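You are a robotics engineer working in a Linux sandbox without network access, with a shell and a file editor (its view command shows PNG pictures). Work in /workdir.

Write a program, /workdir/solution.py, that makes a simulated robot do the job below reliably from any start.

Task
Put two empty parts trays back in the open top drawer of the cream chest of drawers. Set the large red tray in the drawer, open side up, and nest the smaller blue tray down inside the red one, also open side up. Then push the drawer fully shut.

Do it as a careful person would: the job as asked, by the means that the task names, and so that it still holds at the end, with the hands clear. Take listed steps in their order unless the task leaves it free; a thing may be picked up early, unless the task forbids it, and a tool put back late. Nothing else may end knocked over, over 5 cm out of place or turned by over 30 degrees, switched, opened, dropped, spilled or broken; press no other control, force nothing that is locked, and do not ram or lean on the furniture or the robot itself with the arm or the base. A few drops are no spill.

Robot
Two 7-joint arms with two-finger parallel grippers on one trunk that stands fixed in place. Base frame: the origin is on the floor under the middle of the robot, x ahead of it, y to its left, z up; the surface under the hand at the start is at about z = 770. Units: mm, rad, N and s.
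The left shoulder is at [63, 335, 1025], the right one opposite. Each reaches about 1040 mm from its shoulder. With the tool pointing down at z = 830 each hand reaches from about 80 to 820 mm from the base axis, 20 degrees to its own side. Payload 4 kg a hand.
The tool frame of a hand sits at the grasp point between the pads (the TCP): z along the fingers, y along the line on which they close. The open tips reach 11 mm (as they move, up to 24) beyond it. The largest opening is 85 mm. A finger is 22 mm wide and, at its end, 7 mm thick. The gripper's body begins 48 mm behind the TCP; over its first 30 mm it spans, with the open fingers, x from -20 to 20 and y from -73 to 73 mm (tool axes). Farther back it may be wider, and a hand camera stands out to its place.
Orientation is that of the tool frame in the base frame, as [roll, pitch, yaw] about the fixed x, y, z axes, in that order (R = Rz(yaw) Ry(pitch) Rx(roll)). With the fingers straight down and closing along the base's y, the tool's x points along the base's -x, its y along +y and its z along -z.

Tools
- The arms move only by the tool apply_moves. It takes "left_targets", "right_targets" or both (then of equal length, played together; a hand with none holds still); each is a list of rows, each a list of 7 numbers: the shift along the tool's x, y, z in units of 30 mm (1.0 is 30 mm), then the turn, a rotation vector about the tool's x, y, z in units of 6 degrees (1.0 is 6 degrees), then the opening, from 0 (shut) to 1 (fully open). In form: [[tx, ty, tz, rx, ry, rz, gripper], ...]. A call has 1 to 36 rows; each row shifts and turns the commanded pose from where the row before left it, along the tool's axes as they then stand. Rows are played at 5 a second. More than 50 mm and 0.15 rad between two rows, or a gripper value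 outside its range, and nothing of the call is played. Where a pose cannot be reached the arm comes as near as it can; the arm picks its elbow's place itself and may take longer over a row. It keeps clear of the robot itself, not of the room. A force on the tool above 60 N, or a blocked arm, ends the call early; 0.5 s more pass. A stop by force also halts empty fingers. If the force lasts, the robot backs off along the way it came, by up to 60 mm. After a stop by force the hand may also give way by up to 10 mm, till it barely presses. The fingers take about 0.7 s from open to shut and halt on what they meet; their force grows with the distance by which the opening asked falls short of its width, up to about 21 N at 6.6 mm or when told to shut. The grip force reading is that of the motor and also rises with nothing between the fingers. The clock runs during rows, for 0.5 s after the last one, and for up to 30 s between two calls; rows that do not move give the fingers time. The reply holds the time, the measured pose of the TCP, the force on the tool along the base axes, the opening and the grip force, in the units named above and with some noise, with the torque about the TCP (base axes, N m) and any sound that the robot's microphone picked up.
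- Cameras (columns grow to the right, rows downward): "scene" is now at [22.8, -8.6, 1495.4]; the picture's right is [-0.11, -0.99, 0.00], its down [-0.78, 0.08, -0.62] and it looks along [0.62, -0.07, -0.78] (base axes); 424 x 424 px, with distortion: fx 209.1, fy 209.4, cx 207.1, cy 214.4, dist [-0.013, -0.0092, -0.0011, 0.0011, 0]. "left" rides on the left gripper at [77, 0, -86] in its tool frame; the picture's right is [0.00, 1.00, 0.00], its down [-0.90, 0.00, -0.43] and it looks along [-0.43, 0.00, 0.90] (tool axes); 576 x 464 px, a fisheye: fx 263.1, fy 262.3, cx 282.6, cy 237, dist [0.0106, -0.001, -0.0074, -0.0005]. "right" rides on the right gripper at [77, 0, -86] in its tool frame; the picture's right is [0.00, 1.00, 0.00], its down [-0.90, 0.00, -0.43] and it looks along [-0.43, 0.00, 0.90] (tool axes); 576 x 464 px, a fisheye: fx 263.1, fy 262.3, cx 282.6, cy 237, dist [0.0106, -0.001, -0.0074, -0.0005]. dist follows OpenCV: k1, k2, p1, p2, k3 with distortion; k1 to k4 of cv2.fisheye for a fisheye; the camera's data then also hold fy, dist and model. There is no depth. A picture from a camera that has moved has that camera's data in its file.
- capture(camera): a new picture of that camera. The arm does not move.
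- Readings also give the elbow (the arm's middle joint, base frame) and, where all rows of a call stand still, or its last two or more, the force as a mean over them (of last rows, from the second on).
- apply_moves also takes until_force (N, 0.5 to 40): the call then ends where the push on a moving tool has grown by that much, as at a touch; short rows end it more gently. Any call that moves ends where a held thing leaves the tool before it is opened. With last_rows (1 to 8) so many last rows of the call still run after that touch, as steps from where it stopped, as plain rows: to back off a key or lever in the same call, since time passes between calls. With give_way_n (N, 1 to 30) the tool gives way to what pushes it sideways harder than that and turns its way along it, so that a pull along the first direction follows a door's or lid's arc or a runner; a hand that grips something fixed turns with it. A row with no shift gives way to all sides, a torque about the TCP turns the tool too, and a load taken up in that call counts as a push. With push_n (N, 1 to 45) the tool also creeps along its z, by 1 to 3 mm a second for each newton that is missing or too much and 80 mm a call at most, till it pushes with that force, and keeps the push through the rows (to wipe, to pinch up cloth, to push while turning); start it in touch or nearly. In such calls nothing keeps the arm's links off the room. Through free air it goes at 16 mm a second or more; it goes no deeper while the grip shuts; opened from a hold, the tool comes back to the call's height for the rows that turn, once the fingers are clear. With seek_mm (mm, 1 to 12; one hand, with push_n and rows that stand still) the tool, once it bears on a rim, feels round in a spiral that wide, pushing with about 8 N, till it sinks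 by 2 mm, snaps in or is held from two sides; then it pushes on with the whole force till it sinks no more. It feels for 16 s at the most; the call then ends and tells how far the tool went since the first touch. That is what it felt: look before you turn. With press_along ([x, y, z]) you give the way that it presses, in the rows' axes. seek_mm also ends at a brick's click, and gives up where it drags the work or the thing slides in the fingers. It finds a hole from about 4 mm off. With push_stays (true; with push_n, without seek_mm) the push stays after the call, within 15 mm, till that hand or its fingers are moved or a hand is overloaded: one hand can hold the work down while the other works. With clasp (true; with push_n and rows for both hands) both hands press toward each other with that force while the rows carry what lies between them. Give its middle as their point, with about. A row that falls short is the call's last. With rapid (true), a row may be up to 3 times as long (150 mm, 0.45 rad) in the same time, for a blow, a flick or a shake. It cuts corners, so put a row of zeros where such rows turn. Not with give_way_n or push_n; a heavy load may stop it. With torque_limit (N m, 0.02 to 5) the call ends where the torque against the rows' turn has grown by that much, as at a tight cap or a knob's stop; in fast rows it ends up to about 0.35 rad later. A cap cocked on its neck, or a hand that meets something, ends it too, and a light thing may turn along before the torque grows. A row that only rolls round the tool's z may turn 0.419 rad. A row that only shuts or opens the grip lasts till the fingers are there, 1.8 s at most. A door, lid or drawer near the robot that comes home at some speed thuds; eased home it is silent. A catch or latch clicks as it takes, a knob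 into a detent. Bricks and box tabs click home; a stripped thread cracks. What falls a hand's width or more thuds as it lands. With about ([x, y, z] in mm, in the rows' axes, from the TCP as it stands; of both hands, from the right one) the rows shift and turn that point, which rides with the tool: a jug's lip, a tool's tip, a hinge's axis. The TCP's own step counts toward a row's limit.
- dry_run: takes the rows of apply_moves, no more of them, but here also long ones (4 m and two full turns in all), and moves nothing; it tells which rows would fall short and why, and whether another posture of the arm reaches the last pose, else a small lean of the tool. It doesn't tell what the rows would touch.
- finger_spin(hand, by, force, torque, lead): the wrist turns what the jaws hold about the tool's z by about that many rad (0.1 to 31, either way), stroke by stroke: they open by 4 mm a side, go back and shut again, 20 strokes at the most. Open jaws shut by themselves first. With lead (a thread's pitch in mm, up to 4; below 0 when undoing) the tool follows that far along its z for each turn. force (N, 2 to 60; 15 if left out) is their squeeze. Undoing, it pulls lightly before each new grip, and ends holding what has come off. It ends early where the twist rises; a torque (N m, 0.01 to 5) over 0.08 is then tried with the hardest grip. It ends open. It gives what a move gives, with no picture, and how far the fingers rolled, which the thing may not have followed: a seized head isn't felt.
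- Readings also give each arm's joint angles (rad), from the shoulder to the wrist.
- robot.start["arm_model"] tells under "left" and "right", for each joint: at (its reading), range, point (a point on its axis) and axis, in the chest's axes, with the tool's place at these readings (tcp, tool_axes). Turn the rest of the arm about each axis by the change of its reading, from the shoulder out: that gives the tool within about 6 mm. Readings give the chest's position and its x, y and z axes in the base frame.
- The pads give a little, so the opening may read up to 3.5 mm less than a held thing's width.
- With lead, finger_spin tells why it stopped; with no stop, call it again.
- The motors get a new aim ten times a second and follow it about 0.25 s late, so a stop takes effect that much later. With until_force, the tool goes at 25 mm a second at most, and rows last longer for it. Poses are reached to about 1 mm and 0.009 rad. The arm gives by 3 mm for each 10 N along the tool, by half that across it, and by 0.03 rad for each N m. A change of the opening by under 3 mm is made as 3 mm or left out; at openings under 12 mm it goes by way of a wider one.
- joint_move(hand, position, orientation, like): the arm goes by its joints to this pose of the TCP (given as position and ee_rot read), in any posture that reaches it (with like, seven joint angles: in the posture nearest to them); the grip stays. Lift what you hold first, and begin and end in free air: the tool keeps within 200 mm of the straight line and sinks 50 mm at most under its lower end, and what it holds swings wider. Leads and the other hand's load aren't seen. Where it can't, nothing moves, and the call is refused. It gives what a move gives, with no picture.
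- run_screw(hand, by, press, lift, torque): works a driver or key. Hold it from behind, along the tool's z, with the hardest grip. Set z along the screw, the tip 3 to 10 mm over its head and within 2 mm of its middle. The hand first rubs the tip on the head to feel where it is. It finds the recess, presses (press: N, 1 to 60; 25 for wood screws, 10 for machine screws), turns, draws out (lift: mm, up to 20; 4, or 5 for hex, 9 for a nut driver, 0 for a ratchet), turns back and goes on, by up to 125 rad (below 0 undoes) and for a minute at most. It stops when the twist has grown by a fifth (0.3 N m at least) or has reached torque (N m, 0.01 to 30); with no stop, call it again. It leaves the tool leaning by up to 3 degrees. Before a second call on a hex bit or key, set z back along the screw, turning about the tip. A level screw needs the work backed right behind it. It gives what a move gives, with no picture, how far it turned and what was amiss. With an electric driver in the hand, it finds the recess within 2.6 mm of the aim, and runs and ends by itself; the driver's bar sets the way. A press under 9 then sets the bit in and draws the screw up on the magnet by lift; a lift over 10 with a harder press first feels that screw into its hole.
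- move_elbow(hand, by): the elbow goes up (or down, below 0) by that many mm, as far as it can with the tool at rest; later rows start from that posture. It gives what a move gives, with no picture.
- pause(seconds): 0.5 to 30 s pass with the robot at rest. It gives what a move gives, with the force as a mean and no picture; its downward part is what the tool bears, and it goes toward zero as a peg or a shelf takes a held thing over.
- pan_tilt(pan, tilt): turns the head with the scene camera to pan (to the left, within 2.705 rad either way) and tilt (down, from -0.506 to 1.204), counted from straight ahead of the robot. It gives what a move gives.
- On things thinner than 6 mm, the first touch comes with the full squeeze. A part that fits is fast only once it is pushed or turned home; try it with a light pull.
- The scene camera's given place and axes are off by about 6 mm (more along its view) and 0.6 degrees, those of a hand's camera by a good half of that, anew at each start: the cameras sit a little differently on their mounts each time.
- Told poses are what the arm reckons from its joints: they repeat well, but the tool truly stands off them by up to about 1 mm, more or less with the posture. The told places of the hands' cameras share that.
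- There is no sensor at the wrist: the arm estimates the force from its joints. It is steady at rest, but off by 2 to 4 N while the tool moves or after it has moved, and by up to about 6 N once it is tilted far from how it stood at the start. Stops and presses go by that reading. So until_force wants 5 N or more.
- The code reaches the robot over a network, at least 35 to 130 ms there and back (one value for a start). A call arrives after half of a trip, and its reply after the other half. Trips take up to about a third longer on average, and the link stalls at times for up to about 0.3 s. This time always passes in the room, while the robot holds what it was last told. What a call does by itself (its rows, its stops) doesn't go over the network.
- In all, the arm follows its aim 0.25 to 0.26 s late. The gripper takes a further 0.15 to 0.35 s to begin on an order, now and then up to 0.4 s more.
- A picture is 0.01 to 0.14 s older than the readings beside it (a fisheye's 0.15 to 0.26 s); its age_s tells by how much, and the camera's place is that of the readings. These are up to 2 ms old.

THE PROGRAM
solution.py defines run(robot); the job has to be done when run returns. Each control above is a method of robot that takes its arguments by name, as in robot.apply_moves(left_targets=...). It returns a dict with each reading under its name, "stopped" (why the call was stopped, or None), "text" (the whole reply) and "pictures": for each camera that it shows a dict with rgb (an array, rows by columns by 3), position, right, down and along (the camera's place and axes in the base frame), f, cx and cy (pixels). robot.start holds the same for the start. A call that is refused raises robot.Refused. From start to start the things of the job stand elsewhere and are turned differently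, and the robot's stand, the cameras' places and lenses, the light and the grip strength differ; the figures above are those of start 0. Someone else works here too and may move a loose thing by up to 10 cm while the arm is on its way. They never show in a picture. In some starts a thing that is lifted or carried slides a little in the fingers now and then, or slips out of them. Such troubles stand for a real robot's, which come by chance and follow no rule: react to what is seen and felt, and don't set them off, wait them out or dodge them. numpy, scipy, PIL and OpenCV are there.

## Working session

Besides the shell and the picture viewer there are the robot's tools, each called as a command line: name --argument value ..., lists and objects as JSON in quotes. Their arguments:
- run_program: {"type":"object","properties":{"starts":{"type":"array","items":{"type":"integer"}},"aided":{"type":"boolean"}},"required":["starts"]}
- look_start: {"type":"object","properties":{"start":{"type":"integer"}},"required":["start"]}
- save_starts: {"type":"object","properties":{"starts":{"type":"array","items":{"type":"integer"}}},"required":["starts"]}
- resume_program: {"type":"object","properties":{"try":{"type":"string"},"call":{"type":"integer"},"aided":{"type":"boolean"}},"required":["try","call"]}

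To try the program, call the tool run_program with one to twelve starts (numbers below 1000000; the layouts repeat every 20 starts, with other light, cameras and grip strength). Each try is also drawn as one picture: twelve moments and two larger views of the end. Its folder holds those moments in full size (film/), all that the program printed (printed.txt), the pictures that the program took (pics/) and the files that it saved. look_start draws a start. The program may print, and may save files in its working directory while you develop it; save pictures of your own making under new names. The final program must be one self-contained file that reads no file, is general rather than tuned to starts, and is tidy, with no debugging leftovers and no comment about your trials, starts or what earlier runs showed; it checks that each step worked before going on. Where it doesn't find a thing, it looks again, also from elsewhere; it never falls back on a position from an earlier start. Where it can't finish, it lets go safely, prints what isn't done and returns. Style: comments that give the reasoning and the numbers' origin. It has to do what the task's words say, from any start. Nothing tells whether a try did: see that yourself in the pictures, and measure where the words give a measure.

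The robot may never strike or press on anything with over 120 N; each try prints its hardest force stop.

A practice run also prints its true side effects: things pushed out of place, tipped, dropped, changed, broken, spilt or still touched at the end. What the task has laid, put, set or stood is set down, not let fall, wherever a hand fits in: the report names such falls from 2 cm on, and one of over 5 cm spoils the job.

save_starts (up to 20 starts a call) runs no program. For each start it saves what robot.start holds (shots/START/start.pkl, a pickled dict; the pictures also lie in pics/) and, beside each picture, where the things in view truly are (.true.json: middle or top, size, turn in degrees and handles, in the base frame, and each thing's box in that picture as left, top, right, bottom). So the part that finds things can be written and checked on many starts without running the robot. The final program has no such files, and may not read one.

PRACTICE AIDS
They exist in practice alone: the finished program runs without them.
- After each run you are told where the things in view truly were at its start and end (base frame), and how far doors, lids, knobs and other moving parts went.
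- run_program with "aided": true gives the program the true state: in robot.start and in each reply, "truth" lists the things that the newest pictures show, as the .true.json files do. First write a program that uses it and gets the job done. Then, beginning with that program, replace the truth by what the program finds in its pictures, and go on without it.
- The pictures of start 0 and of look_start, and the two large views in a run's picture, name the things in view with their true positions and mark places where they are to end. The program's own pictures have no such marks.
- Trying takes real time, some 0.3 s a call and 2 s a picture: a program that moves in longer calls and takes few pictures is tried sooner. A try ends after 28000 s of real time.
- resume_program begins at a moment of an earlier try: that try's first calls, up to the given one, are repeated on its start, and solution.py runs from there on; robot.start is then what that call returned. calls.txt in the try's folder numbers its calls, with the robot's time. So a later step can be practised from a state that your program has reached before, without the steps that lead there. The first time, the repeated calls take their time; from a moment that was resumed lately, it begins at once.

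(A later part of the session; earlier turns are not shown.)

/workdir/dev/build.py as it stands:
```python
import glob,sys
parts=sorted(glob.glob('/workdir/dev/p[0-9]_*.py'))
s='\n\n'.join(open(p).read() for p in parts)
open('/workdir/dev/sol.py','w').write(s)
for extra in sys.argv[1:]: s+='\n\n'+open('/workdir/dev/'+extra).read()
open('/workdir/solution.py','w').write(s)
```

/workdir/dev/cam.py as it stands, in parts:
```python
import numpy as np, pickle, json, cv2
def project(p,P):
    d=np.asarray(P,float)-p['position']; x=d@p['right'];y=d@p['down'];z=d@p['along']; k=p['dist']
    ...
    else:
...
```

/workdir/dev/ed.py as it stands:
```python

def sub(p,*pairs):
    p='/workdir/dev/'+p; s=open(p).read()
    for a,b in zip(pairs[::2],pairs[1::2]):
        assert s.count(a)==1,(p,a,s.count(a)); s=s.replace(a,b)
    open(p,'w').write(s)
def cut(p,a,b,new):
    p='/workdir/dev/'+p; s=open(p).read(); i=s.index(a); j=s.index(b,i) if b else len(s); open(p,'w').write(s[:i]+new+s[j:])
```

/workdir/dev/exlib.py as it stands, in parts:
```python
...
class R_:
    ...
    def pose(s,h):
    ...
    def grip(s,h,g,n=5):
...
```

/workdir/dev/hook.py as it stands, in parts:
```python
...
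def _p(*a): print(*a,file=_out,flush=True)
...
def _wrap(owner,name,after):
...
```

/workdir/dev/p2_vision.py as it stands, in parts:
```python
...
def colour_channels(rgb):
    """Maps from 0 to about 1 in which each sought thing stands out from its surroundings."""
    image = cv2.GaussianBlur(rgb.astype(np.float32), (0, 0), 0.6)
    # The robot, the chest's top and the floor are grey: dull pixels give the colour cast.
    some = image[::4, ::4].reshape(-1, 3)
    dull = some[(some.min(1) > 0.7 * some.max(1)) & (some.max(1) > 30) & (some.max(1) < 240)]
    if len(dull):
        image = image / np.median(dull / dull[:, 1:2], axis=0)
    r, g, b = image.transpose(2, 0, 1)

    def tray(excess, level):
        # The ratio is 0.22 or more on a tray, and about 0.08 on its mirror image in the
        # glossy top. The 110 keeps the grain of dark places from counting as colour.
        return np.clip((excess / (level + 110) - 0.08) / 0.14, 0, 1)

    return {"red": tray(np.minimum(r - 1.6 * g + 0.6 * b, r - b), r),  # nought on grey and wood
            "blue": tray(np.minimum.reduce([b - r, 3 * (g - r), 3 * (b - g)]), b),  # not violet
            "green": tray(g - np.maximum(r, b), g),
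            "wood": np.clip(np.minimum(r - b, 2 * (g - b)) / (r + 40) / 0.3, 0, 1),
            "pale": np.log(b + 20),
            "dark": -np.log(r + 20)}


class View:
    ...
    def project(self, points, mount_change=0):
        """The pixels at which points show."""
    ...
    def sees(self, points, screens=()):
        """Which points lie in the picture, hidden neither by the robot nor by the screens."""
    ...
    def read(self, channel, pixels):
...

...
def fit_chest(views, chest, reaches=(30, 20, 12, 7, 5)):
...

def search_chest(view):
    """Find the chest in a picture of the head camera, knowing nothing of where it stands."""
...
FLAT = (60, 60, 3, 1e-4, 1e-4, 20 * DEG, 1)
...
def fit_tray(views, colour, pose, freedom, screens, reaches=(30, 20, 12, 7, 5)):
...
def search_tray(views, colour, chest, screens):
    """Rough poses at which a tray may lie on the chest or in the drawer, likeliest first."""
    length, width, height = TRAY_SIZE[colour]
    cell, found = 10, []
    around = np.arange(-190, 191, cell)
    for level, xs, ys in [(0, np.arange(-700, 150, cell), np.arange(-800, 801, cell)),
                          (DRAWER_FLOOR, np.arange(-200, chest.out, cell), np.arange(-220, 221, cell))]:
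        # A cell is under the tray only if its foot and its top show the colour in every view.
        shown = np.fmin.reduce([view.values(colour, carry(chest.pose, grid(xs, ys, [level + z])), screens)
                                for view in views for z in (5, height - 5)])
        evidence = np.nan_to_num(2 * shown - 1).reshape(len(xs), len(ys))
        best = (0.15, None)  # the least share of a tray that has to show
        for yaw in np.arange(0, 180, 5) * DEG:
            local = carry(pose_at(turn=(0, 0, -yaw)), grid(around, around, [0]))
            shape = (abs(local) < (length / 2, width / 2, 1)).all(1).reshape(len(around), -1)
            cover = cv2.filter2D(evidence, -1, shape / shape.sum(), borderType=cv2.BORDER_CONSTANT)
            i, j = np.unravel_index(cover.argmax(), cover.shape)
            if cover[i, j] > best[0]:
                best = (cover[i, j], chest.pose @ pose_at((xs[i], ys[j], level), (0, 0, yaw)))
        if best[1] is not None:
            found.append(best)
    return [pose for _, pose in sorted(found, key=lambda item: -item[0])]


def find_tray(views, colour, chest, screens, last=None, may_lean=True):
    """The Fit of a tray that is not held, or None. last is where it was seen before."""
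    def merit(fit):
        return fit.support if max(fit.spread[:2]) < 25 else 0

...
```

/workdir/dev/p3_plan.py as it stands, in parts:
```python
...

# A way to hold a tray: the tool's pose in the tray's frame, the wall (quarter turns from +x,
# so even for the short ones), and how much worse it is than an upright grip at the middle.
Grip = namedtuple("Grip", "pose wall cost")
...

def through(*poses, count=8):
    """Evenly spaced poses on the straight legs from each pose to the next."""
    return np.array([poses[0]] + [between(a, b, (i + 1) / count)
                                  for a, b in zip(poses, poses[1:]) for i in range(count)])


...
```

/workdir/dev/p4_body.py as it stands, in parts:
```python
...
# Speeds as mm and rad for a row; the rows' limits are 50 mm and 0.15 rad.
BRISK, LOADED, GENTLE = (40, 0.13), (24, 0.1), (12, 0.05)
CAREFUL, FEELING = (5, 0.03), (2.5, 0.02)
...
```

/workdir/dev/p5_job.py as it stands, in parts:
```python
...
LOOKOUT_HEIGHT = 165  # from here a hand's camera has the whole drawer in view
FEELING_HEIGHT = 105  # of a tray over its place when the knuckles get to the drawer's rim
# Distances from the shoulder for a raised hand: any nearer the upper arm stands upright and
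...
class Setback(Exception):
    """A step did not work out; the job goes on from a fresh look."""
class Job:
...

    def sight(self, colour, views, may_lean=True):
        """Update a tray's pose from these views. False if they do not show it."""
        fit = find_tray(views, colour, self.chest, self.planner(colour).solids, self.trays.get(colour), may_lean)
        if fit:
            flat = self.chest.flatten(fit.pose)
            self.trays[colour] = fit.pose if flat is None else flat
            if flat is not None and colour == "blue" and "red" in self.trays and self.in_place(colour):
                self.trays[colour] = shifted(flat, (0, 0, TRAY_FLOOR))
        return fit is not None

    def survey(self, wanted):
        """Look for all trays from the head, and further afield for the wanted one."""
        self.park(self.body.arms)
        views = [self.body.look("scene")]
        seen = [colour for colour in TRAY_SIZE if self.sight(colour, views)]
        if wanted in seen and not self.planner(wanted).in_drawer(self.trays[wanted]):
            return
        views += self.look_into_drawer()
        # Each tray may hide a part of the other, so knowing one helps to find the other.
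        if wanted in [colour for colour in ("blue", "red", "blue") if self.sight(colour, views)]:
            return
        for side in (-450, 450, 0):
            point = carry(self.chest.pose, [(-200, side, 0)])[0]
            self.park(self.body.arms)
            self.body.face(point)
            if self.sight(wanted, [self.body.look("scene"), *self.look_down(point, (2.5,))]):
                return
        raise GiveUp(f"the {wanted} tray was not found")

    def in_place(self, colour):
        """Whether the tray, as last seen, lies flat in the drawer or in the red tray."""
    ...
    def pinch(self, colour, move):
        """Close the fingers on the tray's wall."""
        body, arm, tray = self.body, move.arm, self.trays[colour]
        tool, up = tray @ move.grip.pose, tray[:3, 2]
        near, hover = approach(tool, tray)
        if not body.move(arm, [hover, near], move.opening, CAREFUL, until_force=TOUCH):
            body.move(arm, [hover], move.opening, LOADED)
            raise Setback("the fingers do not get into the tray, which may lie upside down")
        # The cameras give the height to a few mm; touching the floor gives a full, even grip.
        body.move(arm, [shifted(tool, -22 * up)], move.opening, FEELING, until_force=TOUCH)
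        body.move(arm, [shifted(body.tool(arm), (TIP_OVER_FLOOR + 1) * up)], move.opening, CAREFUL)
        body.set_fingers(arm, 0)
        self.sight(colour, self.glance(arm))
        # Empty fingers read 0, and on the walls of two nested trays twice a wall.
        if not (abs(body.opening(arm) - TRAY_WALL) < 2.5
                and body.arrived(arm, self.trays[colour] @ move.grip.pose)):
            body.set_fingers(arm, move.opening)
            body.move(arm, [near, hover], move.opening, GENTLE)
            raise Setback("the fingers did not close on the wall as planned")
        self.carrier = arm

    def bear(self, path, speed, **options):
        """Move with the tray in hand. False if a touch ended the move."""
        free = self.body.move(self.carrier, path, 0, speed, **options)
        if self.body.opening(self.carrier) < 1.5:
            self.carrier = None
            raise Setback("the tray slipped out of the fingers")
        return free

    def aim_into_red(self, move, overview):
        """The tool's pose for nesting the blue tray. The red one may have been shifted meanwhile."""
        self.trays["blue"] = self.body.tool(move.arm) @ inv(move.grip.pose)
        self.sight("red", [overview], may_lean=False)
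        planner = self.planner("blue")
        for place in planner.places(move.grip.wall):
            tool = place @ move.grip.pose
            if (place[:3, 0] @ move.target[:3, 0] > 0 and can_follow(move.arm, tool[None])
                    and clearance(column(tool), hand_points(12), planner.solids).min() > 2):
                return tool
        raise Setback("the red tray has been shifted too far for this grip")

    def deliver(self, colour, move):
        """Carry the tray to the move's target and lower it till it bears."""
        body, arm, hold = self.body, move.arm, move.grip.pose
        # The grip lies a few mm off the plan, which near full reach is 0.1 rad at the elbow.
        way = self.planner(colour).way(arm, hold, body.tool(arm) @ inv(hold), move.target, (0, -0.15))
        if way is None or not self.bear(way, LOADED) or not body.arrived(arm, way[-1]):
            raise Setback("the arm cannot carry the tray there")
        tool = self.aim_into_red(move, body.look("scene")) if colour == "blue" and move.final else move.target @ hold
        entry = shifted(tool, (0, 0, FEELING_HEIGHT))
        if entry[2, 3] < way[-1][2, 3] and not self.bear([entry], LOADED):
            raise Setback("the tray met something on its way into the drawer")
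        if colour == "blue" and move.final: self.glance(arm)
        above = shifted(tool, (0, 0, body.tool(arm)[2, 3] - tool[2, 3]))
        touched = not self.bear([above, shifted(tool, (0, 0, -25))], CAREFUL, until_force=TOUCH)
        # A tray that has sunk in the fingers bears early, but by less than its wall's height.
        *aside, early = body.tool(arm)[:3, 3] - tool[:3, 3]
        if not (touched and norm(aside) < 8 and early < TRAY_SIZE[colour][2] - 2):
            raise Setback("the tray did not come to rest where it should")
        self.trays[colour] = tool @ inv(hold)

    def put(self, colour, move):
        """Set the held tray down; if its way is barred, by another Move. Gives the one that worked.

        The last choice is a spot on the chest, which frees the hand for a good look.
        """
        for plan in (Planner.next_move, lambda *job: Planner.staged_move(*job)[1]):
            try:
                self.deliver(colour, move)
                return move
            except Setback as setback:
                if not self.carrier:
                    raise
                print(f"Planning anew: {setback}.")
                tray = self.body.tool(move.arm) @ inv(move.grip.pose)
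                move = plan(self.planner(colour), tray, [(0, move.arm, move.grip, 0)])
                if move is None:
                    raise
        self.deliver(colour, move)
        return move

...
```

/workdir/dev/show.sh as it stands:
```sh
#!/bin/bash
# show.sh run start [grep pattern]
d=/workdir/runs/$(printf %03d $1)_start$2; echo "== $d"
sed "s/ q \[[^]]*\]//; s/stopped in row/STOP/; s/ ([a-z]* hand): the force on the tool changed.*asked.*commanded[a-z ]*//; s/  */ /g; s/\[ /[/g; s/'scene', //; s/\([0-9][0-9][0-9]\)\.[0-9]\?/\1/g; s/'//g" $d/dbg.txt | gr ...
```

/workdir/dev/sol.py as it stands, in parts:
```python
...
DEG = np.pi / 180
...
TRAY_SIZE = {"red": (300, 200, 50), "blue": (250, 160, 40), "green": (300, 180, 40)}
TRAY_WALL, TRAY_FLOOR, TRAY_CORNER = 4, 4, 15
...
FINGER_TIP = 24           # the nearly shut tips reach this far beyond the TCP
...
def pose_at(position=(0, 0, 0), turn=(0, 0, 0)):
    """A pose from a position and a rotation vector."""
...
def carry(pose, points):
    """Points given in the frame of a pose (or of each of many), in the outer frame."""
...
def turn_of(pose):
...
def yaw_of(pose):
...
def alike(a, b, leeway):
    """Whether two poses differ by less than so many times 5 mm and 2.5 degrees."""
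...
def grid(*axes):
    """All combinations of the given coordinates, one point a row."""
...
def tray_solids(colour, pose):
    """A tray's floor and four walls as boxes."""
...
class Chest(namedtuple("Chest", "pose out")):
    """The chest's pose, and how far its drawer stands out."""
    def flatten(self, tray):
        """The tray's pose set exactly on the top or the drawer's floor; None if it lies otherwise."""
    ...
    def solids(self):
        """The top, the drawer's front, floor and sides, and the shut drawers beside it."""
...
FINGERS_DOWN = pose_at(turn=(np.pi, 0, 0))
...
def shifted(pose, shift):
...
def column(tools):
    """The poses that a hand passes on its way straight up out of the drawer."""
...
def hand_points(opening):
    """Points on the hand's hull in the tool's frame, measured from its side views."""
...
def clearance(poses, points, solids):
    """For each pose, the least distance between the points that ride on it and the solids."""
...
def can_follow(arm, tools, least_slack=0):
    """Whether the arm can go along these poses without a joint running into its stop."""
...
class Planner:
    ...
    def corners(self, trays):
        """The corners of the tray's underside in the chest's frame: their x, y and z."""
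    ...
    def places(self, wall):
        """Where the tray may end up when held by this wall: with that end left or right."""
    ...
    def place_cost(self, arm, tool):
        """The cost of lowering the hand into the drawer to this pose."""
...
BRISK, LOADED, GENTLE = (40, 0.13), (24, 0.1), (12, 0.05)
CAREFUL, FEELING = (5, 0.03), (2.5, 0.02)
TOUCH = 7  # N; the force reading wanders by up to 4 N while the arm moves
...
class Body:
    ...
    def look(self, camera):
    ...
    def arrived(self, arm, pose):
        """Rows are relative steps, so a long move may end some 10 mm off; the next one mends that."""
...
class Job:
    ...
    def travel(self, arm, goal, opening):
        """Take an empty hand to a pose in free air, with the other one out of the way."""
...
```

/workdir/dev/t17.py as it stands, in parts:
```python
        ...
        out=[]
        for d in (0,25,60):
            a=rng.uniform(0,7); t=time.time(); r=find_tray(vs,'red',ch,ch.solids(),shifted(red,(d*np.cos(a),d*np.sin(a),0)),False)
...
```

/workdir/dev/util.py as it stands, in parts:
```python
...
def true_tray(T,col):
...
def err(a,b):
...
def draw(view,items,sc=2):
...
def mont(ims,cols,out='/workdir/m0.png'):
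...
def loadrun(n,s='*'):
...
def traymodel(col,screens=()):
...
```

View /workdir/m0.png

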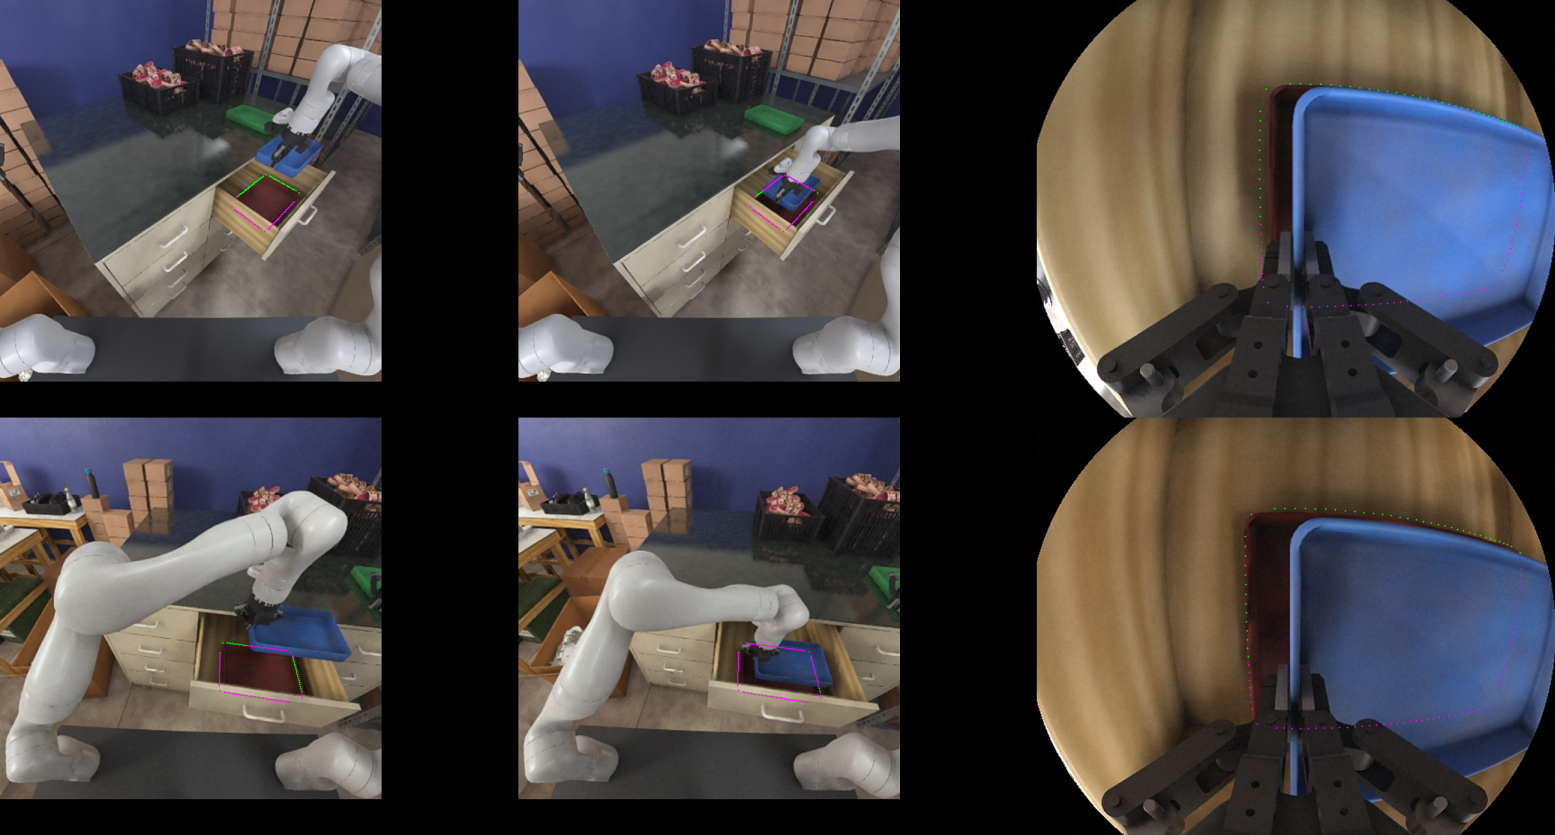

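```bash
cd /workdir && cat > dev/t18.py <<'E'
from util import *
ims=[]
for s in (6,7,11,15):
    V=loadrun(16,s); ks=sorted(V)
    f=search_chest(V[ks[2]]); f=fit_chest([V[k] for k in ks[2:7]],Chest(f.pose,f.out)); ch=Chest(f.pose,f.out)
    vs=[V[k] for k in ks[:3]]
    for p in search_tray(vs,'green',ch,ch.solids()):
        r=fit_tray(vs,'green',p,FLAT,ch.solids()); print(s,p[:3,3],r.pose[:3,3],(inv(ch.pose)@r.pose)[:2,3],r.support,r.spread[:2])
    v=vs[0]; c=v.project(r.pose[None,:3,3])[0].astype(int); im=draw(v,[(traymodel('green'),r.pose,0)],3); sl=np.s_[max(c[1]-45,0)*3:(c[1]+45)*3,max(c[0]-55,0)*3:(c[0]+55)*3]
    ims+=[im[sl]]
mont(ims,4)
E
python3 dev/t18.py
```

```text
Traceback (most recent call last):
  File "/workdir/dev/t18.py", line 9, in <module>
    v=vs[0]; c=v.project(r.pose[None,:3,3])[0].astype(int); im=draw(v,[(traymodel('green'),r.pose,0)],3); sl=np.s_[max(c[1]-45,0)*3:(c[1]+45)*3,max(c[0]-55,0)*3:(c[0]+55)*3]
                         ^
NameError: name 'r' is not defined
```

View /workdir/m0.png

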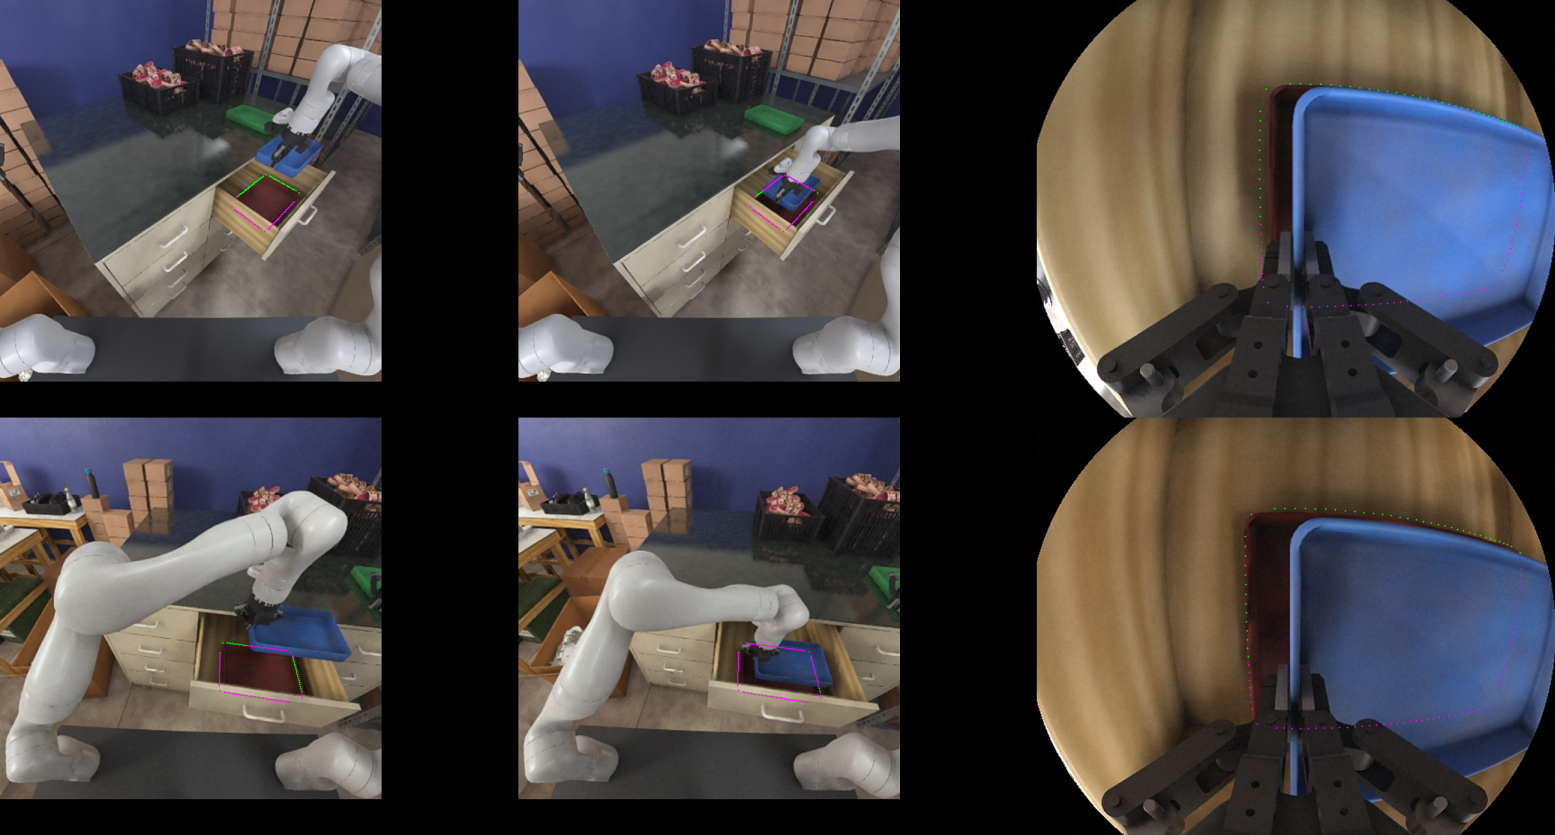

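```bash
cd /workdir && cat > dev/t18.py <<'E'
from util import *
ims=[]
for s in (6,7,11,15):
    V=loadrun(16,s); ks=sorted(V)
    f=search_chest(V[ks[2]]); f=fit_chest([V[k] for k in ks[2:7]],Chest(f.pose,f.out)); ch=Chest(f.pose,f.out)
    vs=[V[k] for k in ks[:3]]
    G=carry(ch.pose,grid(np.arange(-700,150,10),np.arange(-800,801,10),[20]))
    for v in vs:
        c=v.channels['green']; raw=v.read('green',v.project(G)); m=(raw>.15)&(abs(v.project(G)-212)<208).all(1)
        print(s,'px',(c>.15).sum(),'median %.2f'%np.median(c[c>.15]) if (c>.15).any() else '','cells',m.sum(),'unhidden',v.sees(G[m]).sum())
E
python3 dev/t18.py
```

```text
6 px 1182 median 0.66 cells 856 unhidden 856
6 px 0  cells 0 unhidden 0
6 px 1231 median 0.63 cells 823 unhidden 823
7 px 920 median 0.59 cells 876 unhidden 876
7 px 0  cells 0 unhidden 0
7 px 1158 median 0.62 cells 948 unhidden 948
11 px 600 median 0.60 cells 354 unhidden 137
11 px 0  cells 0 unhidden 0
11 px 662 median 0.59 cells 188 unhidden 118
15 px 941 median 0.63 cells 540 unhidden 388
15 px 0  cells 0 unhidden 0
15 px 2102 median 0.70 cells 628 unhidden 569
```

```bash
cd /workdir && cat > /tmp/e.py <<'E'
import sys; sys.path.insert(0,'/workdir/dev')
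from ed import *
sub('p2_vision.py','''tray(g - np.maximum(r, b), g),''','''tray(1.4 * (g - np.maximum(r, b)), g),  # a paler colour''',
'''        evidence = np.nan_to_num(2 * shown - 1).reshape(len(xs), len(ys))
''','''        gain = 4 if level else 2  # in the drawer there is shade, and no mirror image to beware of
        evidence = np.nan_to_num(np.minimum(gain * shown - 1, 1)).reshape(len(xs), len(ys))
''')
cut('p5_job.py','    def sight(self','    def survey','''    def sight(self, colour, views, may_lean=True):
        """Update a tray's pose from these views. False if they do not show it."""
        last = self.trays.get(colour)
        fit = find_tray(views, colour, self.chest, self.planner(colour).solids, last, may_lean)
        if fit is None:
            return False
        if colour in self.stowed and max(fit.spread[:2]) > 8 and alike(last, fit.pose, leeway=3):
            return True  # a look from afar that agrees with a close one would only blur it
        flat = self.chest.flatten(fit.pose)
        self.trays[colour] = fit.pose if flat is None else flat
        if flat is not None and colour == "blue" and "red" in self.trays and self.in_place(colour):
            self.trays[colour] = shifted(flat, (0, 0, TRAY_FLOOR))
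        return True

''')
cut('p5_job.py','    def aim_into_red(self','    def put(','''    def aim_into_red(self, move, overview):
        """The tool's pose for nesting the blue tray; the red one may have been shifted meanwhile.

        From just above it, the hand sees the red tray's near end. The head's overview, taken
        while the blue tray was still high, shows its far sides.
        """
        self.sight("red", [overview, self.look_past_blue(move, move.arm.hand)], may_lean=False)
        planner = self.planner("blue")
        for place in planner.places(move.grip.wall):
            tool = place @ move.grip.pose
            if (place[:3, 0] @ move.target[:3, 0] > 0 and can_follow(move.arm, tool[None])
                    and clearance(column(tool), hand_points(12), planner.solids).min() > 2):
                return tool
        raise Setback("the red tray has been shifted too far for this grip")

    def deliver(self, colour, move):
        """Carry the tray to the move's target and lower it till it bears."""
        body, arm, hold = self.body, move.arm, move.grip.pose
        # The grip lies a few mm off the plan, which near full reach is 0.1 rad at the elbow.
        way = self.planner(colour).way(arm, hold, self.held(move), move.target, slacks=(0, -0.15))
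        if way is None or not self.bear(way, LOADED) or not body.arrived(arm, way[-1]):
            raise Setback("the arm cannot carry the tray there")
        overview = colour == "blue" and move.final and self.look_past_blue(move, "scene")
        tool = move.target @ hold
        entry = shifted(tool, (0, 0, FEELING_HEIGHT))
        if entry[2, 3] < way[-1][2, 3] and not self.bear([entry], LOADED):
            raise Setback("the tray met something on its way into the drawer")
        if overview:
            tool = self.aim_into_red(move, overview)
        above = shifted(tool, (0, 0, body.tool(arm)[2, 3] - tool[2, 3]))
        touched = not self.bear([above, shifted(tool, (0, 0, -25))], CAREFUL, until_force=TOUCH)
        # A tray that has sunk in the fingers bears early, but by less than its wall's height.
        *aside, early = body.tool(arm)[:3, 3] - tool[:3, 3]
        if not (touched and norm(aside) < 8 and early < TRAY_SIZE[colour][2] - 2):
            raise Setback("the tray did not come to rest where it should")
        self.trays[colour] = tool @ inv(hold)

''')
sub('p5_job.py','''        self.carrier = arm

''','''        self.carrier = arm
        del self.trays[colour]

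    def held(self, move):
        """The pose of the tray in the fingers."""
        return self.body.tool(move.arm) @ inv(move.grip.pose)

    def look_past_blue(self, move, camera):
        view = self.body.look(camera)
        view.screens += tray_solids("blue", self.held(move))
        return view

''','''                tray = self.body.tool(move.arm) @ inv(move.grip.pose)
                move = plan(self.planner(colour), tray, [''','''                move = plan(self.planner(colour), self.held(move), [''')
E
python3 /tmp/e.py; python3 dev/build.py hook.py; sed -i "s/(('o',\[o\]),('o+h',\[o,h\]),.*):/(('o',[o]),('o+h',[o,h])):/; s/for d in (0,25,60)/for d in (0,40,60,90)/" dev/t17.py; python3 dev/t17.py; cat > dev/t18.py <<'E'
from util import *
for s in (5,6,7,11,13,15):
    V=loadrun(16,s); ks=sorted(V)
    f=search_chest(V[ks[2]]); f=fit_chest([V[k] for k in ks[2:7]],Chest(f.pose,f.out)); ch=Chest(f.pose,f.out)
    vs=[V[k] for k in ks[:3]]; g=true_tray(V[ks[-1]].truth,'green'); r=find_tray(vs,'green',ch,ch.solids())
    print(s,r and ((inv(ch.pose)@r.pose)[:2,3],r.support,g is not None and err(r.pose,g)))
E
python3 dev/t18.py
```

```text
5 ['scene', 'scene', 'left']
   o None | None | None | None 0.2s
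   o+h [-1.8  5.7 -0.6] 0.99 sp3 | [-1.8  5.6 -0.6] 0.99 sp3 | [-1.8  5.7 -0.6] 0.99 sp3 | [-1.8  5.7 -0.6] 0.99 sp3 0.3s
6 ['scene', 'scene', 'right']
   o [-3.6 -6.1  0.9] 0.98 sp20 | [-0.6 -4.   1. ] 0.98 sp20 | [-2.3 -5.9  1. ] 0.98 sp20 | [-2.3 -5.9  1. ] 0.98 sp20 0.3s
   o+h None | None | None | None 0.3s
7 ['scene', 'scene', 'right']
   o [5.4 6.8 0.8] 0.96 sp20 | [6.7 8.7 0.8] 0.96 sp20 | [11.7  7.5  0.8] 0.96 sp20 | [4.4 6.7 0.8] 0.96 sp20 0.3s
   o+h [-5.4  1.3  0.2] 0.96 sp3 | [-5.4  1.3  0.2] 0.97 sp3 | [-35.5   1.1   0.1] 0.94 sp4 | [-5.4  1.3  0.2] 0.97 sp3 0.4s
11 ['scene', 'scene', 'left']
   o [-7.3  7.8  0.5] 1.00 sp13 | [-6.2  9.4  0.7] 0.97 sp13 | [-8.   7.5  0.5] 1.00 sp13 | [-8.   7.5  0.5] 1.00 sp13 0.2s
   o+h [-0.3  3.6  0.4] 0.84 sp3 | [-0.3  3.6  0.4] 0.84 sp3 | [-0.3  3.6  0.4] 0.84 sp3 | [-0.3  3.6  0.4] 0.84 sp3 0.3s
13 ['scene', 'scene', 'left']
   o [-2.   7.  -0.3] 0.97 sp13 | [-3.8  6.1 -0.4] 1.00 sp13 | [-2.3  6.9 -0.3] 0.97 sp13 | [-2.3  6.9 -0.3] 0.97 sp13 0.2s
   o+h [ 1.1  1.6 -0.7] 0.99 sp3 | [ 1.   1.6 -0.7] 0.99 sp3 | [ 1.1  1.5 -0.7] 0.99 sp3 | [ 1.   1.6 -0.7] 0.99 sp3 0.3s
15 ['scene', 'scene', 'left']
   o [-3.7  5.1 -1. ] 0.93 sp12 | [-2.1  6.8 -1.1] 0.97 sp12 | [-4.4  4.9 -1. ] 0.97 sp12 | [-4.4  4.9 -1. ] 0.97 sp12 0.3s
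   o+h [-0.5  3.7 -0.8] 0.97 sp3 | [-0.5  3.6 -0.8] 0.97 sp3 | [-0.5  3.8 -0.8] 0.97 sp3 | [-59.1   4.6  -0.9] 1.00 sp13 0.1s
5 (array([-226.9,  541.8]), np.float64(1.0), array([-16.2,   1.9,  -3. ,   0.7,   0. ]))
6 (array([-209.1,  319.9]), np.float64(1.0), False)
7 None
11 (array([-207.5,  549.1]), np.float64(0.85), array([ 1.7, -5.9, -1.4, -1.6,  0. ]))
13 (array([-228.8,  460.3]), np.float64(1.0), array([-15.2,   7.3,  -6.3,   1.2,   0. ]))
15 (array([-178.6,  535.9]), np.float64(0.9655172413793104), array([ 31.8, -31.3,   1.3,   2.5,   0. ]))
```

```bash
cd /workdir && cat > dev/t18.py <<'E'
from util import *
ims=[]
for s in (7,15):
    V=loadrun(16,s); ks=sorted(V)
    f=search_chest(V[ks[2]]); f=fit_chest([V[k] for k in ks[2:7]],Chest(f.pose,f.out)); ch=Chest(f.pose,f.out)
    vs=[V[k] for k in ks[:3]]
    for p in search_tray(vs,'green',ch,ch.solids()):
        r=fit_tray(vs,'green',p,FLAT,ch.solids()); print(s,p[:3,3],yaw_of(p)/DEG,r.pose[:3,3],r.support,r.spread[:2])
    for v in vs[::2]:
        c=v.project(r.pose[None,:3,3])[0].astype(int); im=draw(v,[(traymodel('green'),r.pose,0)],3); sl=np.s_[max(c[1]-45,0)*3:(c[1]+45)*3,max(c[0]-55,0)*3:(c[0]+55)*3]
        ims+=[im[sl]]
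mont(ims,4)
E
python3 dev/t18.py
```

```text
7 [1188.9 -510.4  994.1] -136.35129838458252 [1182.  -502.5  993.8] 0.9907407407407407 [18.6 29.3]
15 [ 729.1 -731.4  996.6] -177.54016793483441 [ 717.1 -717.8  996.3] 0.9655172413793104 [20.8 20.3]
```

View /workdir/m0.png

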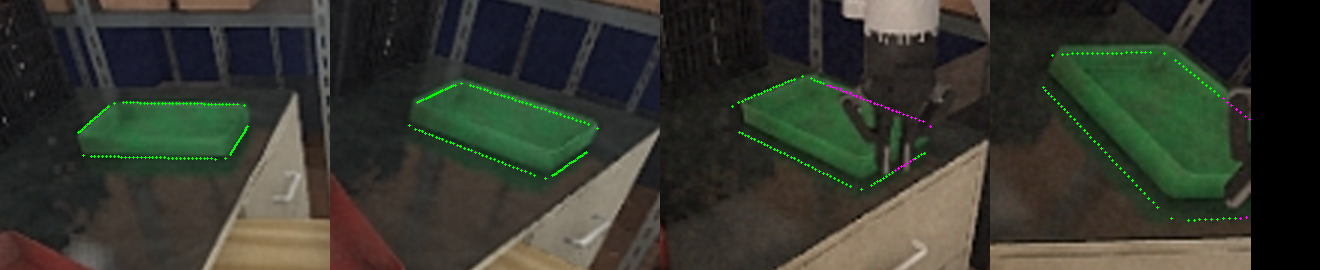

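```bash
cd /workdir && cat > /tmp/e.py <<'E'
import sys; sys.path.insert(0,'/workdir/dev')
from ed import *
sub('p2_vision.py','max(fit.spread[:2]) < 25','max(fit.spread[:2]) < 35')
E
python3 /tmp/e.py; cat > dev/shift.py <<'E'
# development only: the red tray is pushed about in the drawer without the job being told
_S={}
_mt=Job.move_tray; _sg=Job.sight
def _mt2(self,colour):
    _mt(self,colour)
    if self.stowed==['red'] and not _S:
        _S['blind']=1; b=self.body; rng=np.random.default_rng(int(np.asarray(b.robot.start['pictures']['scene']['rgb']).sum()))
        P=self.planner('red'); tray=self.trays['red']
        for _ in range(500):
            axis=rng.integers(2); sg=rng.choice([-1,1]); L=rng.uniform(25,75); ahead=tray[:3,axis]*sg
            x,y,_z=P.corners(shifted(tray,L*ahead))
            if x.max()>P.opening_depth+8 or abs(y).max()>214+8: continue
            off=np.zeros(3); off[1-axis]=rng.uniform(-25,25); off[2]=FINGER_TIP+20
            mid=tray@pose_at(off,(0,0,rng.integers(4)*np.pi/2))@FINGERS_DOWN; c=TRAY_SIZE['red'][axis]/2-13; arm=b.arms[rng.integers(2)]
            st=[shifted(mid,(c+k)*ahead) for k in(-15,L)]
            if all(np.isfinite(P.place_cost(arm,t)) for t in st): break
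        _p('SHIFT',(L*ahead)@self.chest.pose[:3,:3])
        self.travel(arm,st[0],0); b.move(arm,[st[1]],0,CAREFUL,until_force=TOUCH); cl=shifted(b.tool(arm),-8*ahead); b.move(arm,[cl,shifted(cl,(0,0,55))],0,GENTLE)
def _sg2(self,colour,views,may_lean=True):
    if not may_lean: _S['blind']=0
    if colour=='red' and _S.get('blind'): return True
    return _sg(self,colour,views,may_lean)
Job.move_tray=_mt2; Job.sight=_sg2
E
python3 dev/build.py hook.py shift.py
```

```text
(no output)
```

run_program --starts '[2,3,6,9,11]' --aided true

```text
start 2: the program ran to its end; ended at 222 s after 86 calls; force stops 0; side effects: none; picture: runs/017_start2/film.png
truly, at the start (base frame, mm): reject tray middle [695.0, -157.0, 1016.0], turned 94.0 degrees; insole chest second column first drawer inside top [489.0, -24.0, 763.0], turned 173.0 degrees; strap tray middle [767.0, 174.0, 1011.0], turned -26.0 degrees; insole chest second column first drawer middle [460.0, -21.0, 821.0], slid to 300.0 (shut 0.0, open 420.0)
truly, at the end (base frame, mm): reject tray middle [699.0, -17.0, 788.0], turned 84.0 degrees; strap tray middle [700.0, -12.0, 787.0], turned 84.0 degrees; insole chest second column first drawer middle [758.0, -57.0, 821.0], slid to -0.0 (shut 0.0, open 420.0); passed sample tray middle [665.0, -648.0, 1011.0], turned 173.0 degrees; insole chest third column first drawer middle [700.0, -541.0, 821.0], slid to 0.0 (shut 0.0, open 420.0)
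truly, parts that move: insole chest second column first drawer slides from 0 (shut) to 420 (open) mm: 300 at the start, -0 to 300 on the way, -0 at the end; insole chest third column first drawer slides from 0 (shut) to 420 (open) mm: 0 at the start, 0 to 0 on the way, 0 at the end; insole chest second column second drawer slides from 0 (shut) to 420 (open) mm: 0 at the start, 0 to 0 on the way, 0 at the end; insole chest first column first drawer slides from 0 (shut) to 420 (open) mm: 0 at the start, 0 to 0 on the way, 0 at the end
Planning anew: the red tray has been shifted too far for this grip.
Done: the trays are nested in the drawer, and the drawer is shut.

start 3: the program ran to its end; ended at 314 s after 129 calls; force stops 0; side effects: none; picture: runs/017_start3/film.png
truly, at the start (base frame, mm): reject tray middle [786.0, -329.0, 1033.0], turned 102.0 degrees; insole chest second column first drawer inside top [470.0, -167.0, 780.0], turned -176.0 degrees; strap tray middle [619.0, -29.0, 1028.0], turned 1.0 degrees; insole chest second column first drawer middle [442.0, -169.0, 838.0], slid to 300.0 (shut 0.0, open 420.0)
truly, at the end (base frame, mm): reject tray middle [679.0, -131.0, 805.0], turned 94.0 degrees; strap tray middle [680.0, -125.0, 804.0], turned -86.0 degrees; insole chest second column first drawer middle [741.0, -150.0, 838.0], slid to -0.0 (shut 0.0, open 420.0); passed sample tray middle [757.0, -744.0, 1028.0], turned -176.0 degrees
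truly, parts that move: insole chest second column first drawer slides from 0 (shut) to 420 (open) mm: 300 at the start, -0 to 300 on the way, -0 at the end; insole chest third column first drawer slides from 0 (shut) to 420 (open) mm: 0 at the start, 0 to 0 on the way, 0 at the end
Planning anew: the red tray has been shifted too far for this grip.
Done: the trays are nested in the drawer, and the drawer is shut.

start 6: the program ran to its end; ended at 230 s after 100 calls; force stops 0; side effects: none; picture: runs/017_start6/film.png
truly, at the start (base frame, mm): reject tray middle [810.0, -237.0, 1034.0], turned -49.0 degrees; insole chest second column first drawer inside top [711.0, -337.0, 782.0], turned -138.0 degrees; strap tray middle [573.0, 294.0, 1029.0], turned 172.0 degrees; insole chest second column first drawer middle [690.0, -355.0, 840.0], slid to 300.0 (shut 0.0, open 420.0)
truly, at the end (base frame, mm): strap tray middle [856.0, -184.0, 805.0], turned 133.0 degrees; insole chest second column first drawer middle [914.0, -155.0, 840.0], slid to -0.0 (shut 0.0, open 420.0)
truly, parts that move: insole chest second column first drawer slides from 0 (shut) to 420 (open) mm: 300 at the start, -0 to 300 on the way, -0 at the end; insole chest second column second drawer slides from 0 (shut) to 420 (open) mm: 0 at the start, 0 to 0 on the way, 0 at the end; insole chest first column first drawer slides from 0 (shut) to 420 (open) mm: 0 at the start, 0 to 0 on the way, 0 at the end; insole chest first column second drawer slides from 0 (shut) to 420 (open) mm: 0 at the start, 0 to 0 on the way, 0 at the end
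Done: the trays are nested in the drawer, and the drawer is shut.

start 9: the program ran to its end; ended at 220 s after 83 calls; force stops 0; side effects: none; picture: runs/017_start9/film.png
truly, at the start (base frame, mm): reject tray middle [804.0, -180.0, 1034.0], turned 51.0 degrees; insole chest second column first drawer inside top [486.0, -145.0, 781.0], turned -173.0 degrees; strap tray middle [633.0, 150.0, 1029.0], turned -179.0 degrees; insole chest second column first drawer middle [458.0, -148.0, 839.0], slid to 300.0 (shut 0.0, open 420.0)
truly, at the end (base frame, mm): reject tray middle [690.0, -108.0, 806.0], turned -83.0 degrees; strap tray middle [693.0, -114.0, 805.0], turned 96.0 degrees; insole chest second column first drawer middle [756.0, -112.0, 839.0], slid to -0.0 (shut 0.0, open 420.0)
truly, parts that move: insole chest second column first drawer slides from 0 (shut) to 420 (open) mm: 300 at the start, -0 to 300 on the way, -0 at the end; insole chest third column first drawer slides from 0 (shut) to 420 (open) mm: 0 at the start, 0 to 0 on the way, 0 at the end; insole chest first column first drawer slides from 0 (shut) to 420 (open) mm: 0 at the start, 0 to 0 on the way, 0 at the end
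Done: the trays are nested in the drawer, and the drawer is shut.

start 11: the program ran to its end; ended at 279 s after 122 calls; force stops 0; side effects: none; picture: runs/017_start11/film.png
truly, at the start (base frame, mm): reject tray middle [574.0, -505.0, 1016.0], turned 89.0 degrees; insole chest second column first drawer inside top [469.0, -273.0, 763.0], turned 173.0 degrees; strap tray middle [810.0, 194.0, 1011.0], turned 54.0 degrees; insole chest second column first drawer middle [441.0, -270.0, 822.0], slid to 300.0 (shut 0.0, open 420.0)
truly, at the end (base frame, mm): reject tray middle [680.0, -270.0, 788.0], turned 85.0 degrees; strap tray middle [679.0, -267.0, 787.0], turned 85.0 degrees; insole chest second column first drawer middle [739.0, -306.0, 822.0], slid to -0.0 (shut 0.0, open 420.0); passed sample tray middle [651.0, -857.0, 1011.0], turned 173.0 degrees
truly, parts that move: insole chest second column first drawer slides from 0 (shut) to 420 (open) mm: 300 at the start, -0 to 300 on the way, -0 at the end; insole chest second column second drawer slides from 0 (shut) to 420 (open) mm: 0 at the start, 0 to 0 on the way, 0 at the end; insole chest first column first drawer slides from 0 (shut) to 420 (open) mm: 0 at the start, 0 to 0 on the way, 0 at the end; insole chest first column second drawer slides from 0 (shut) to 420 (open) mm: 0 at the start, 0 to 0 on the way, 0 at the end
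Planning anew: the red tray has been shifted too far for this grip.
Done: the trays are nested in the drawer, and the drawer is shut.
```

```bash
cd /workdir && for s in 2 3 6 9 11; do dev/show.sh 17 $s "PLAN|SHIFT|SETBACK|thud|left the" 100; done; dev/show.sh 17 2 . 110| grep -A8 SETBACK; grep -h "stopped" runs/01[5-7]*/dbg.txt | grep -v "changed by as much\|left the tool" | head
```

```text
== /workdir/runs/017_start2
PLAN red right w2 lean20 s0 op44 final (129,23,89)
SHIFT [0.1 -54.3 0. ]
PLAN blue left w2 lean0 s0 op44 final (129,29,90)
SETBACK the red tray has been shifted too far for this grip
PLAN blue left w2 lean0 s0 op0 final (133,-38,-89)
== /workdir/runs/017_start3
PLAN red right w2 lean30 s24 op44 final (129,24,89)
SHIFT [0. -52.4 0. ]
PLAN blue right w0 lean0 s0 op44 final (129,30,-89)
SETBACK the red tray has been shifted too far for this grip
PLAN blue right w0 lean0 s0 op0 spot (-125,239,-90)
PLAN red right w0 lean0 s-56 op44 final (129,-24,89)
PLAN blue right w2 lean0 s44 op44 final (128,-29,-90)
== /workdir/runs/017_start6
PLAN red right w2 lean10 s-23 op44 final (129,24,89)
PLAN red right w2 lean30 s24 op44 final (129,24,89)
PLAN red right w2 lean30 s24 op44 final (129,24,89)
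SHIFT [0.6 -46.7 -0. ]
PLAN blue left w2 lean0 s0 op44 spot (-175,-360,112)
PLAN blue right w2 lean10 s0 op44 final (129,31,90)
== /workdir/runs/017_start9
PLAN red right w0 lean-20 s24 op44 final (128,24,-90)
SHIFT [-0.2 -34. -0. ]
PLAN blue left w0 lean0 s0 op44 final (130,29,-90)
== /workdir/runs/017_start11
PLAN red right w2 lean0 s0 op44 final (129,24,89)
PLAN red right w2 lean0 s0 op44 final (129,24,89)
SHIFT [0.3 -58.6 -0. ]
PLAN blue left w0 lean20 s0 op44 spot (-125,-360,89)
PLAN blue left w2 lean10 s0 op44 final (130,32,90)
SETBACK the red tray has been shifted too far for this grip
PLAN blue left w2 lean10 s0 op0 spot (-125,-240,89)
PLAN blue right w0 lean0 s0 op44 final (133,-36,91)
SETBACK the red tray has been shifted too far for this grip
PLAN blue left w2 lean0 s0 op0 final (133,-38,-89)
 #61 t152 l 36 [442 -97.4 1084] F [-0.3 0.1 -2. ] op 3.9 
 #62 t154 l 6 [385 -97.2 1083] F [0.2 1.2 -1.1] op 3.9 
 #64 t157 l 10 [384 -97.3 897] F [-1.2 0. -1. ] op 3.9 
find red [left] at [406 18.2 780] yaw -96 tilt 0.0 ERR [5.4 -0.8 -7.5] yaw -0.1 truetilt 0 sup 1.00
 #66 t162 l 30 7 [393 -99.6 796] F [0. 0.9 0.3] op 3.9 STOP 25
 #67 t164 l 4 [393 -98.7 796] F [-0.3 0.4 -0.4] op 16.0 
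 #68 t166 l 7 [393 -99.1 852] F [-0.6 1.1 -0.4] op 16.0 
  #110 t238 l 19 40 [ 498.1 -192.6  953.4] F [-5.1  0.9  1.1] op 0.0 q [0.98, 0.82, -0.13, 1.02, 0.53, 1.15, -1.35] stopped in row 19 (left hand): the arm was blocked (hand on something outside); the commanded pose is now the  
  #99 t220 l 19 40 [ 520.3 -159.6  937.9] F [-3.3  1.  -0.1] op 0.0 q [0.9, 0.8, -0.18, 1.11, 0.6, 1.09, -1.4] stopped in row 19 (left hand): the arm was blocked (hand on something outside); the commanded pose is now the  
  #69 t172 l 20 40 [ 490.8 -173.4  936.6] F [-3.7  0.3  2.2] op 0.0 q [0.93, 0.78, -0.22, 1.16, 0.63, 1.08, -1.44] stopped in row 20 (left hand): the arm was blocked (hand on something outside); the commanded pose is now the  
  #72 t167 l 24 40 [ 489.4 -173.2  932.3] F [-2.9  2.1  1.4] op 0.0 q [0.92, 0.78, -0.24, 1.18, 0.63, 1.06, -1.44] stopped in row 21 (left hand): the arm was blocked (hand on something outside); the commanded pose is now the  
  #82 t204 r 20 40 [ 761.2 -326.6  944.8] F [-0.9  2.4  3.1] op 0.0 q [-0.29, 0.85, -0.31, 1.02, -0.16, 1.0, 0.96] stopped in row 20 (right hand): the arm was blocked (hand on something outside); the commanded pose is now the 
  #66 t166 l 19 40 [ 506.9 -148.7  947.5] F [-3.6  2.3  4.2] op 0.0 q [0.89, 0.75, -0.21, 1.19, 0.62, 1.07, -1.44] stopped in row 19 (left hand): the arm was blocked (hand on something outside); the commanded pose is now the  
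  #106 t235 l 19 40 [ 527.8 -175.5  957.6] F [-2.1  0.8  0.5] op 0.0 q [0.94, 0.83, -0.13, 0.98, 0.55, 1.17, -1.29] stopped in row 19 (left hand): the arm was blocked (hand on something outside); the commanded pose is now the  
  #77 t172 l 21 40 [ 495.8 -200.9  939.6] F [-3.7  0.4  3.9] op 0.0 q [0.96, 0.83, -0.19, 1.05, 0.58, 1.1, -1.37] stopped in row 21 (left hand): the arm was blocked (hand on something outside); the commanded pose is now the  
  #126 t305 l 19 40 [ 490.7 -174.8  956. ] F [-4.3  2.2  0.3] op 0.0 q [0.98, 0.76, -0.12, 1.12, 0.54, 1.1, -1.36] stopped in row 19 (left hand): the arm was blocked (hand on something outside); the commanded pose is now the  
  #80 t211 l 20 40 [ 507.  -149.6  962. ] F [-3.8  1.5  0.6] op 0.0 q [0.92, 0.74, -0.15, 1.15, 0.56, 1.1, -1.39] stopped in row 20 (left hand): the arm was blocked (hand on something outside); the commanded pose is now the  
```

```bash
cd /workdir && cat > /tmp/e.py <<'E'
import sys; sys.path.insert(0,'/workdir/dev')
from ed import *
sub('p3_plan.py','def through(*poses, count=8):','def through(*poses, count=LEG_POSES):',
'''
# A way to hold''','''LEG_POSES = 8        # poses on each leg of a way

# A way to hold''')
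sub('p4_body.py','(40, 0.13), (24, 0.1)','(40, 0.13), (34, 0.1)')
sub('p5_job.py','''FEELING_HEIGHT = 105  # of a tray over its place when the knuckles get to the drawer's rim''',
'''FEELING_HEIGHT = 80   # of a tray over its place: the red rim's 50 mm, and 30 that it may have slid''')
cut('p5_job.py','        if way is None or not self.bear(way','        above = shifted(tool, (0, 0, body','''        if way is None:
            raise Setback("the arm cannot carry the tray there")
        # The halt to check the arm's pose comes before the last leg, where a fall would be short.
        self.convey(way[:-LEG_POSES])
        overview = colour == "blue" and move.final and self.look_past_blue(move, "scene")
        tool = move.target @ hold
        height = min(way[-1][2, 3] - tool[2, 3], FEELING_HEIGHT)
        self.convey([*way[-LEG_POSES:], shifted(tool, (0, 0, height))])
        if overview:
            tool = self.aim_into_red(move, overview)
''')
sub('p5_job.py','''    def aim_into_red(''','''    def convey(self, path):
        if not (self.bear(path, LOADED) and self.body.arrived(self.carrier, path[-1])):
            raise Setback("the tray did not get along its way")

    def aim_into_red(''')
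E
python3 /tmp/e.py; cat >> dev/hook.py <<'E'
_wrap(Job,'convey',lambda r,j,path:_p('CONVEY err',(j.body.tool(j.carrier)[:3,3]-path[-1][:3,3])@j.chest.pose[:3,:3],'%.1f deg'%(norm(turn_of(inv(path[-1])@j.body.tool(j.carrier)))/DEG)))
E
python3 dev/build.py hook.py
```

```text
(no output)
```

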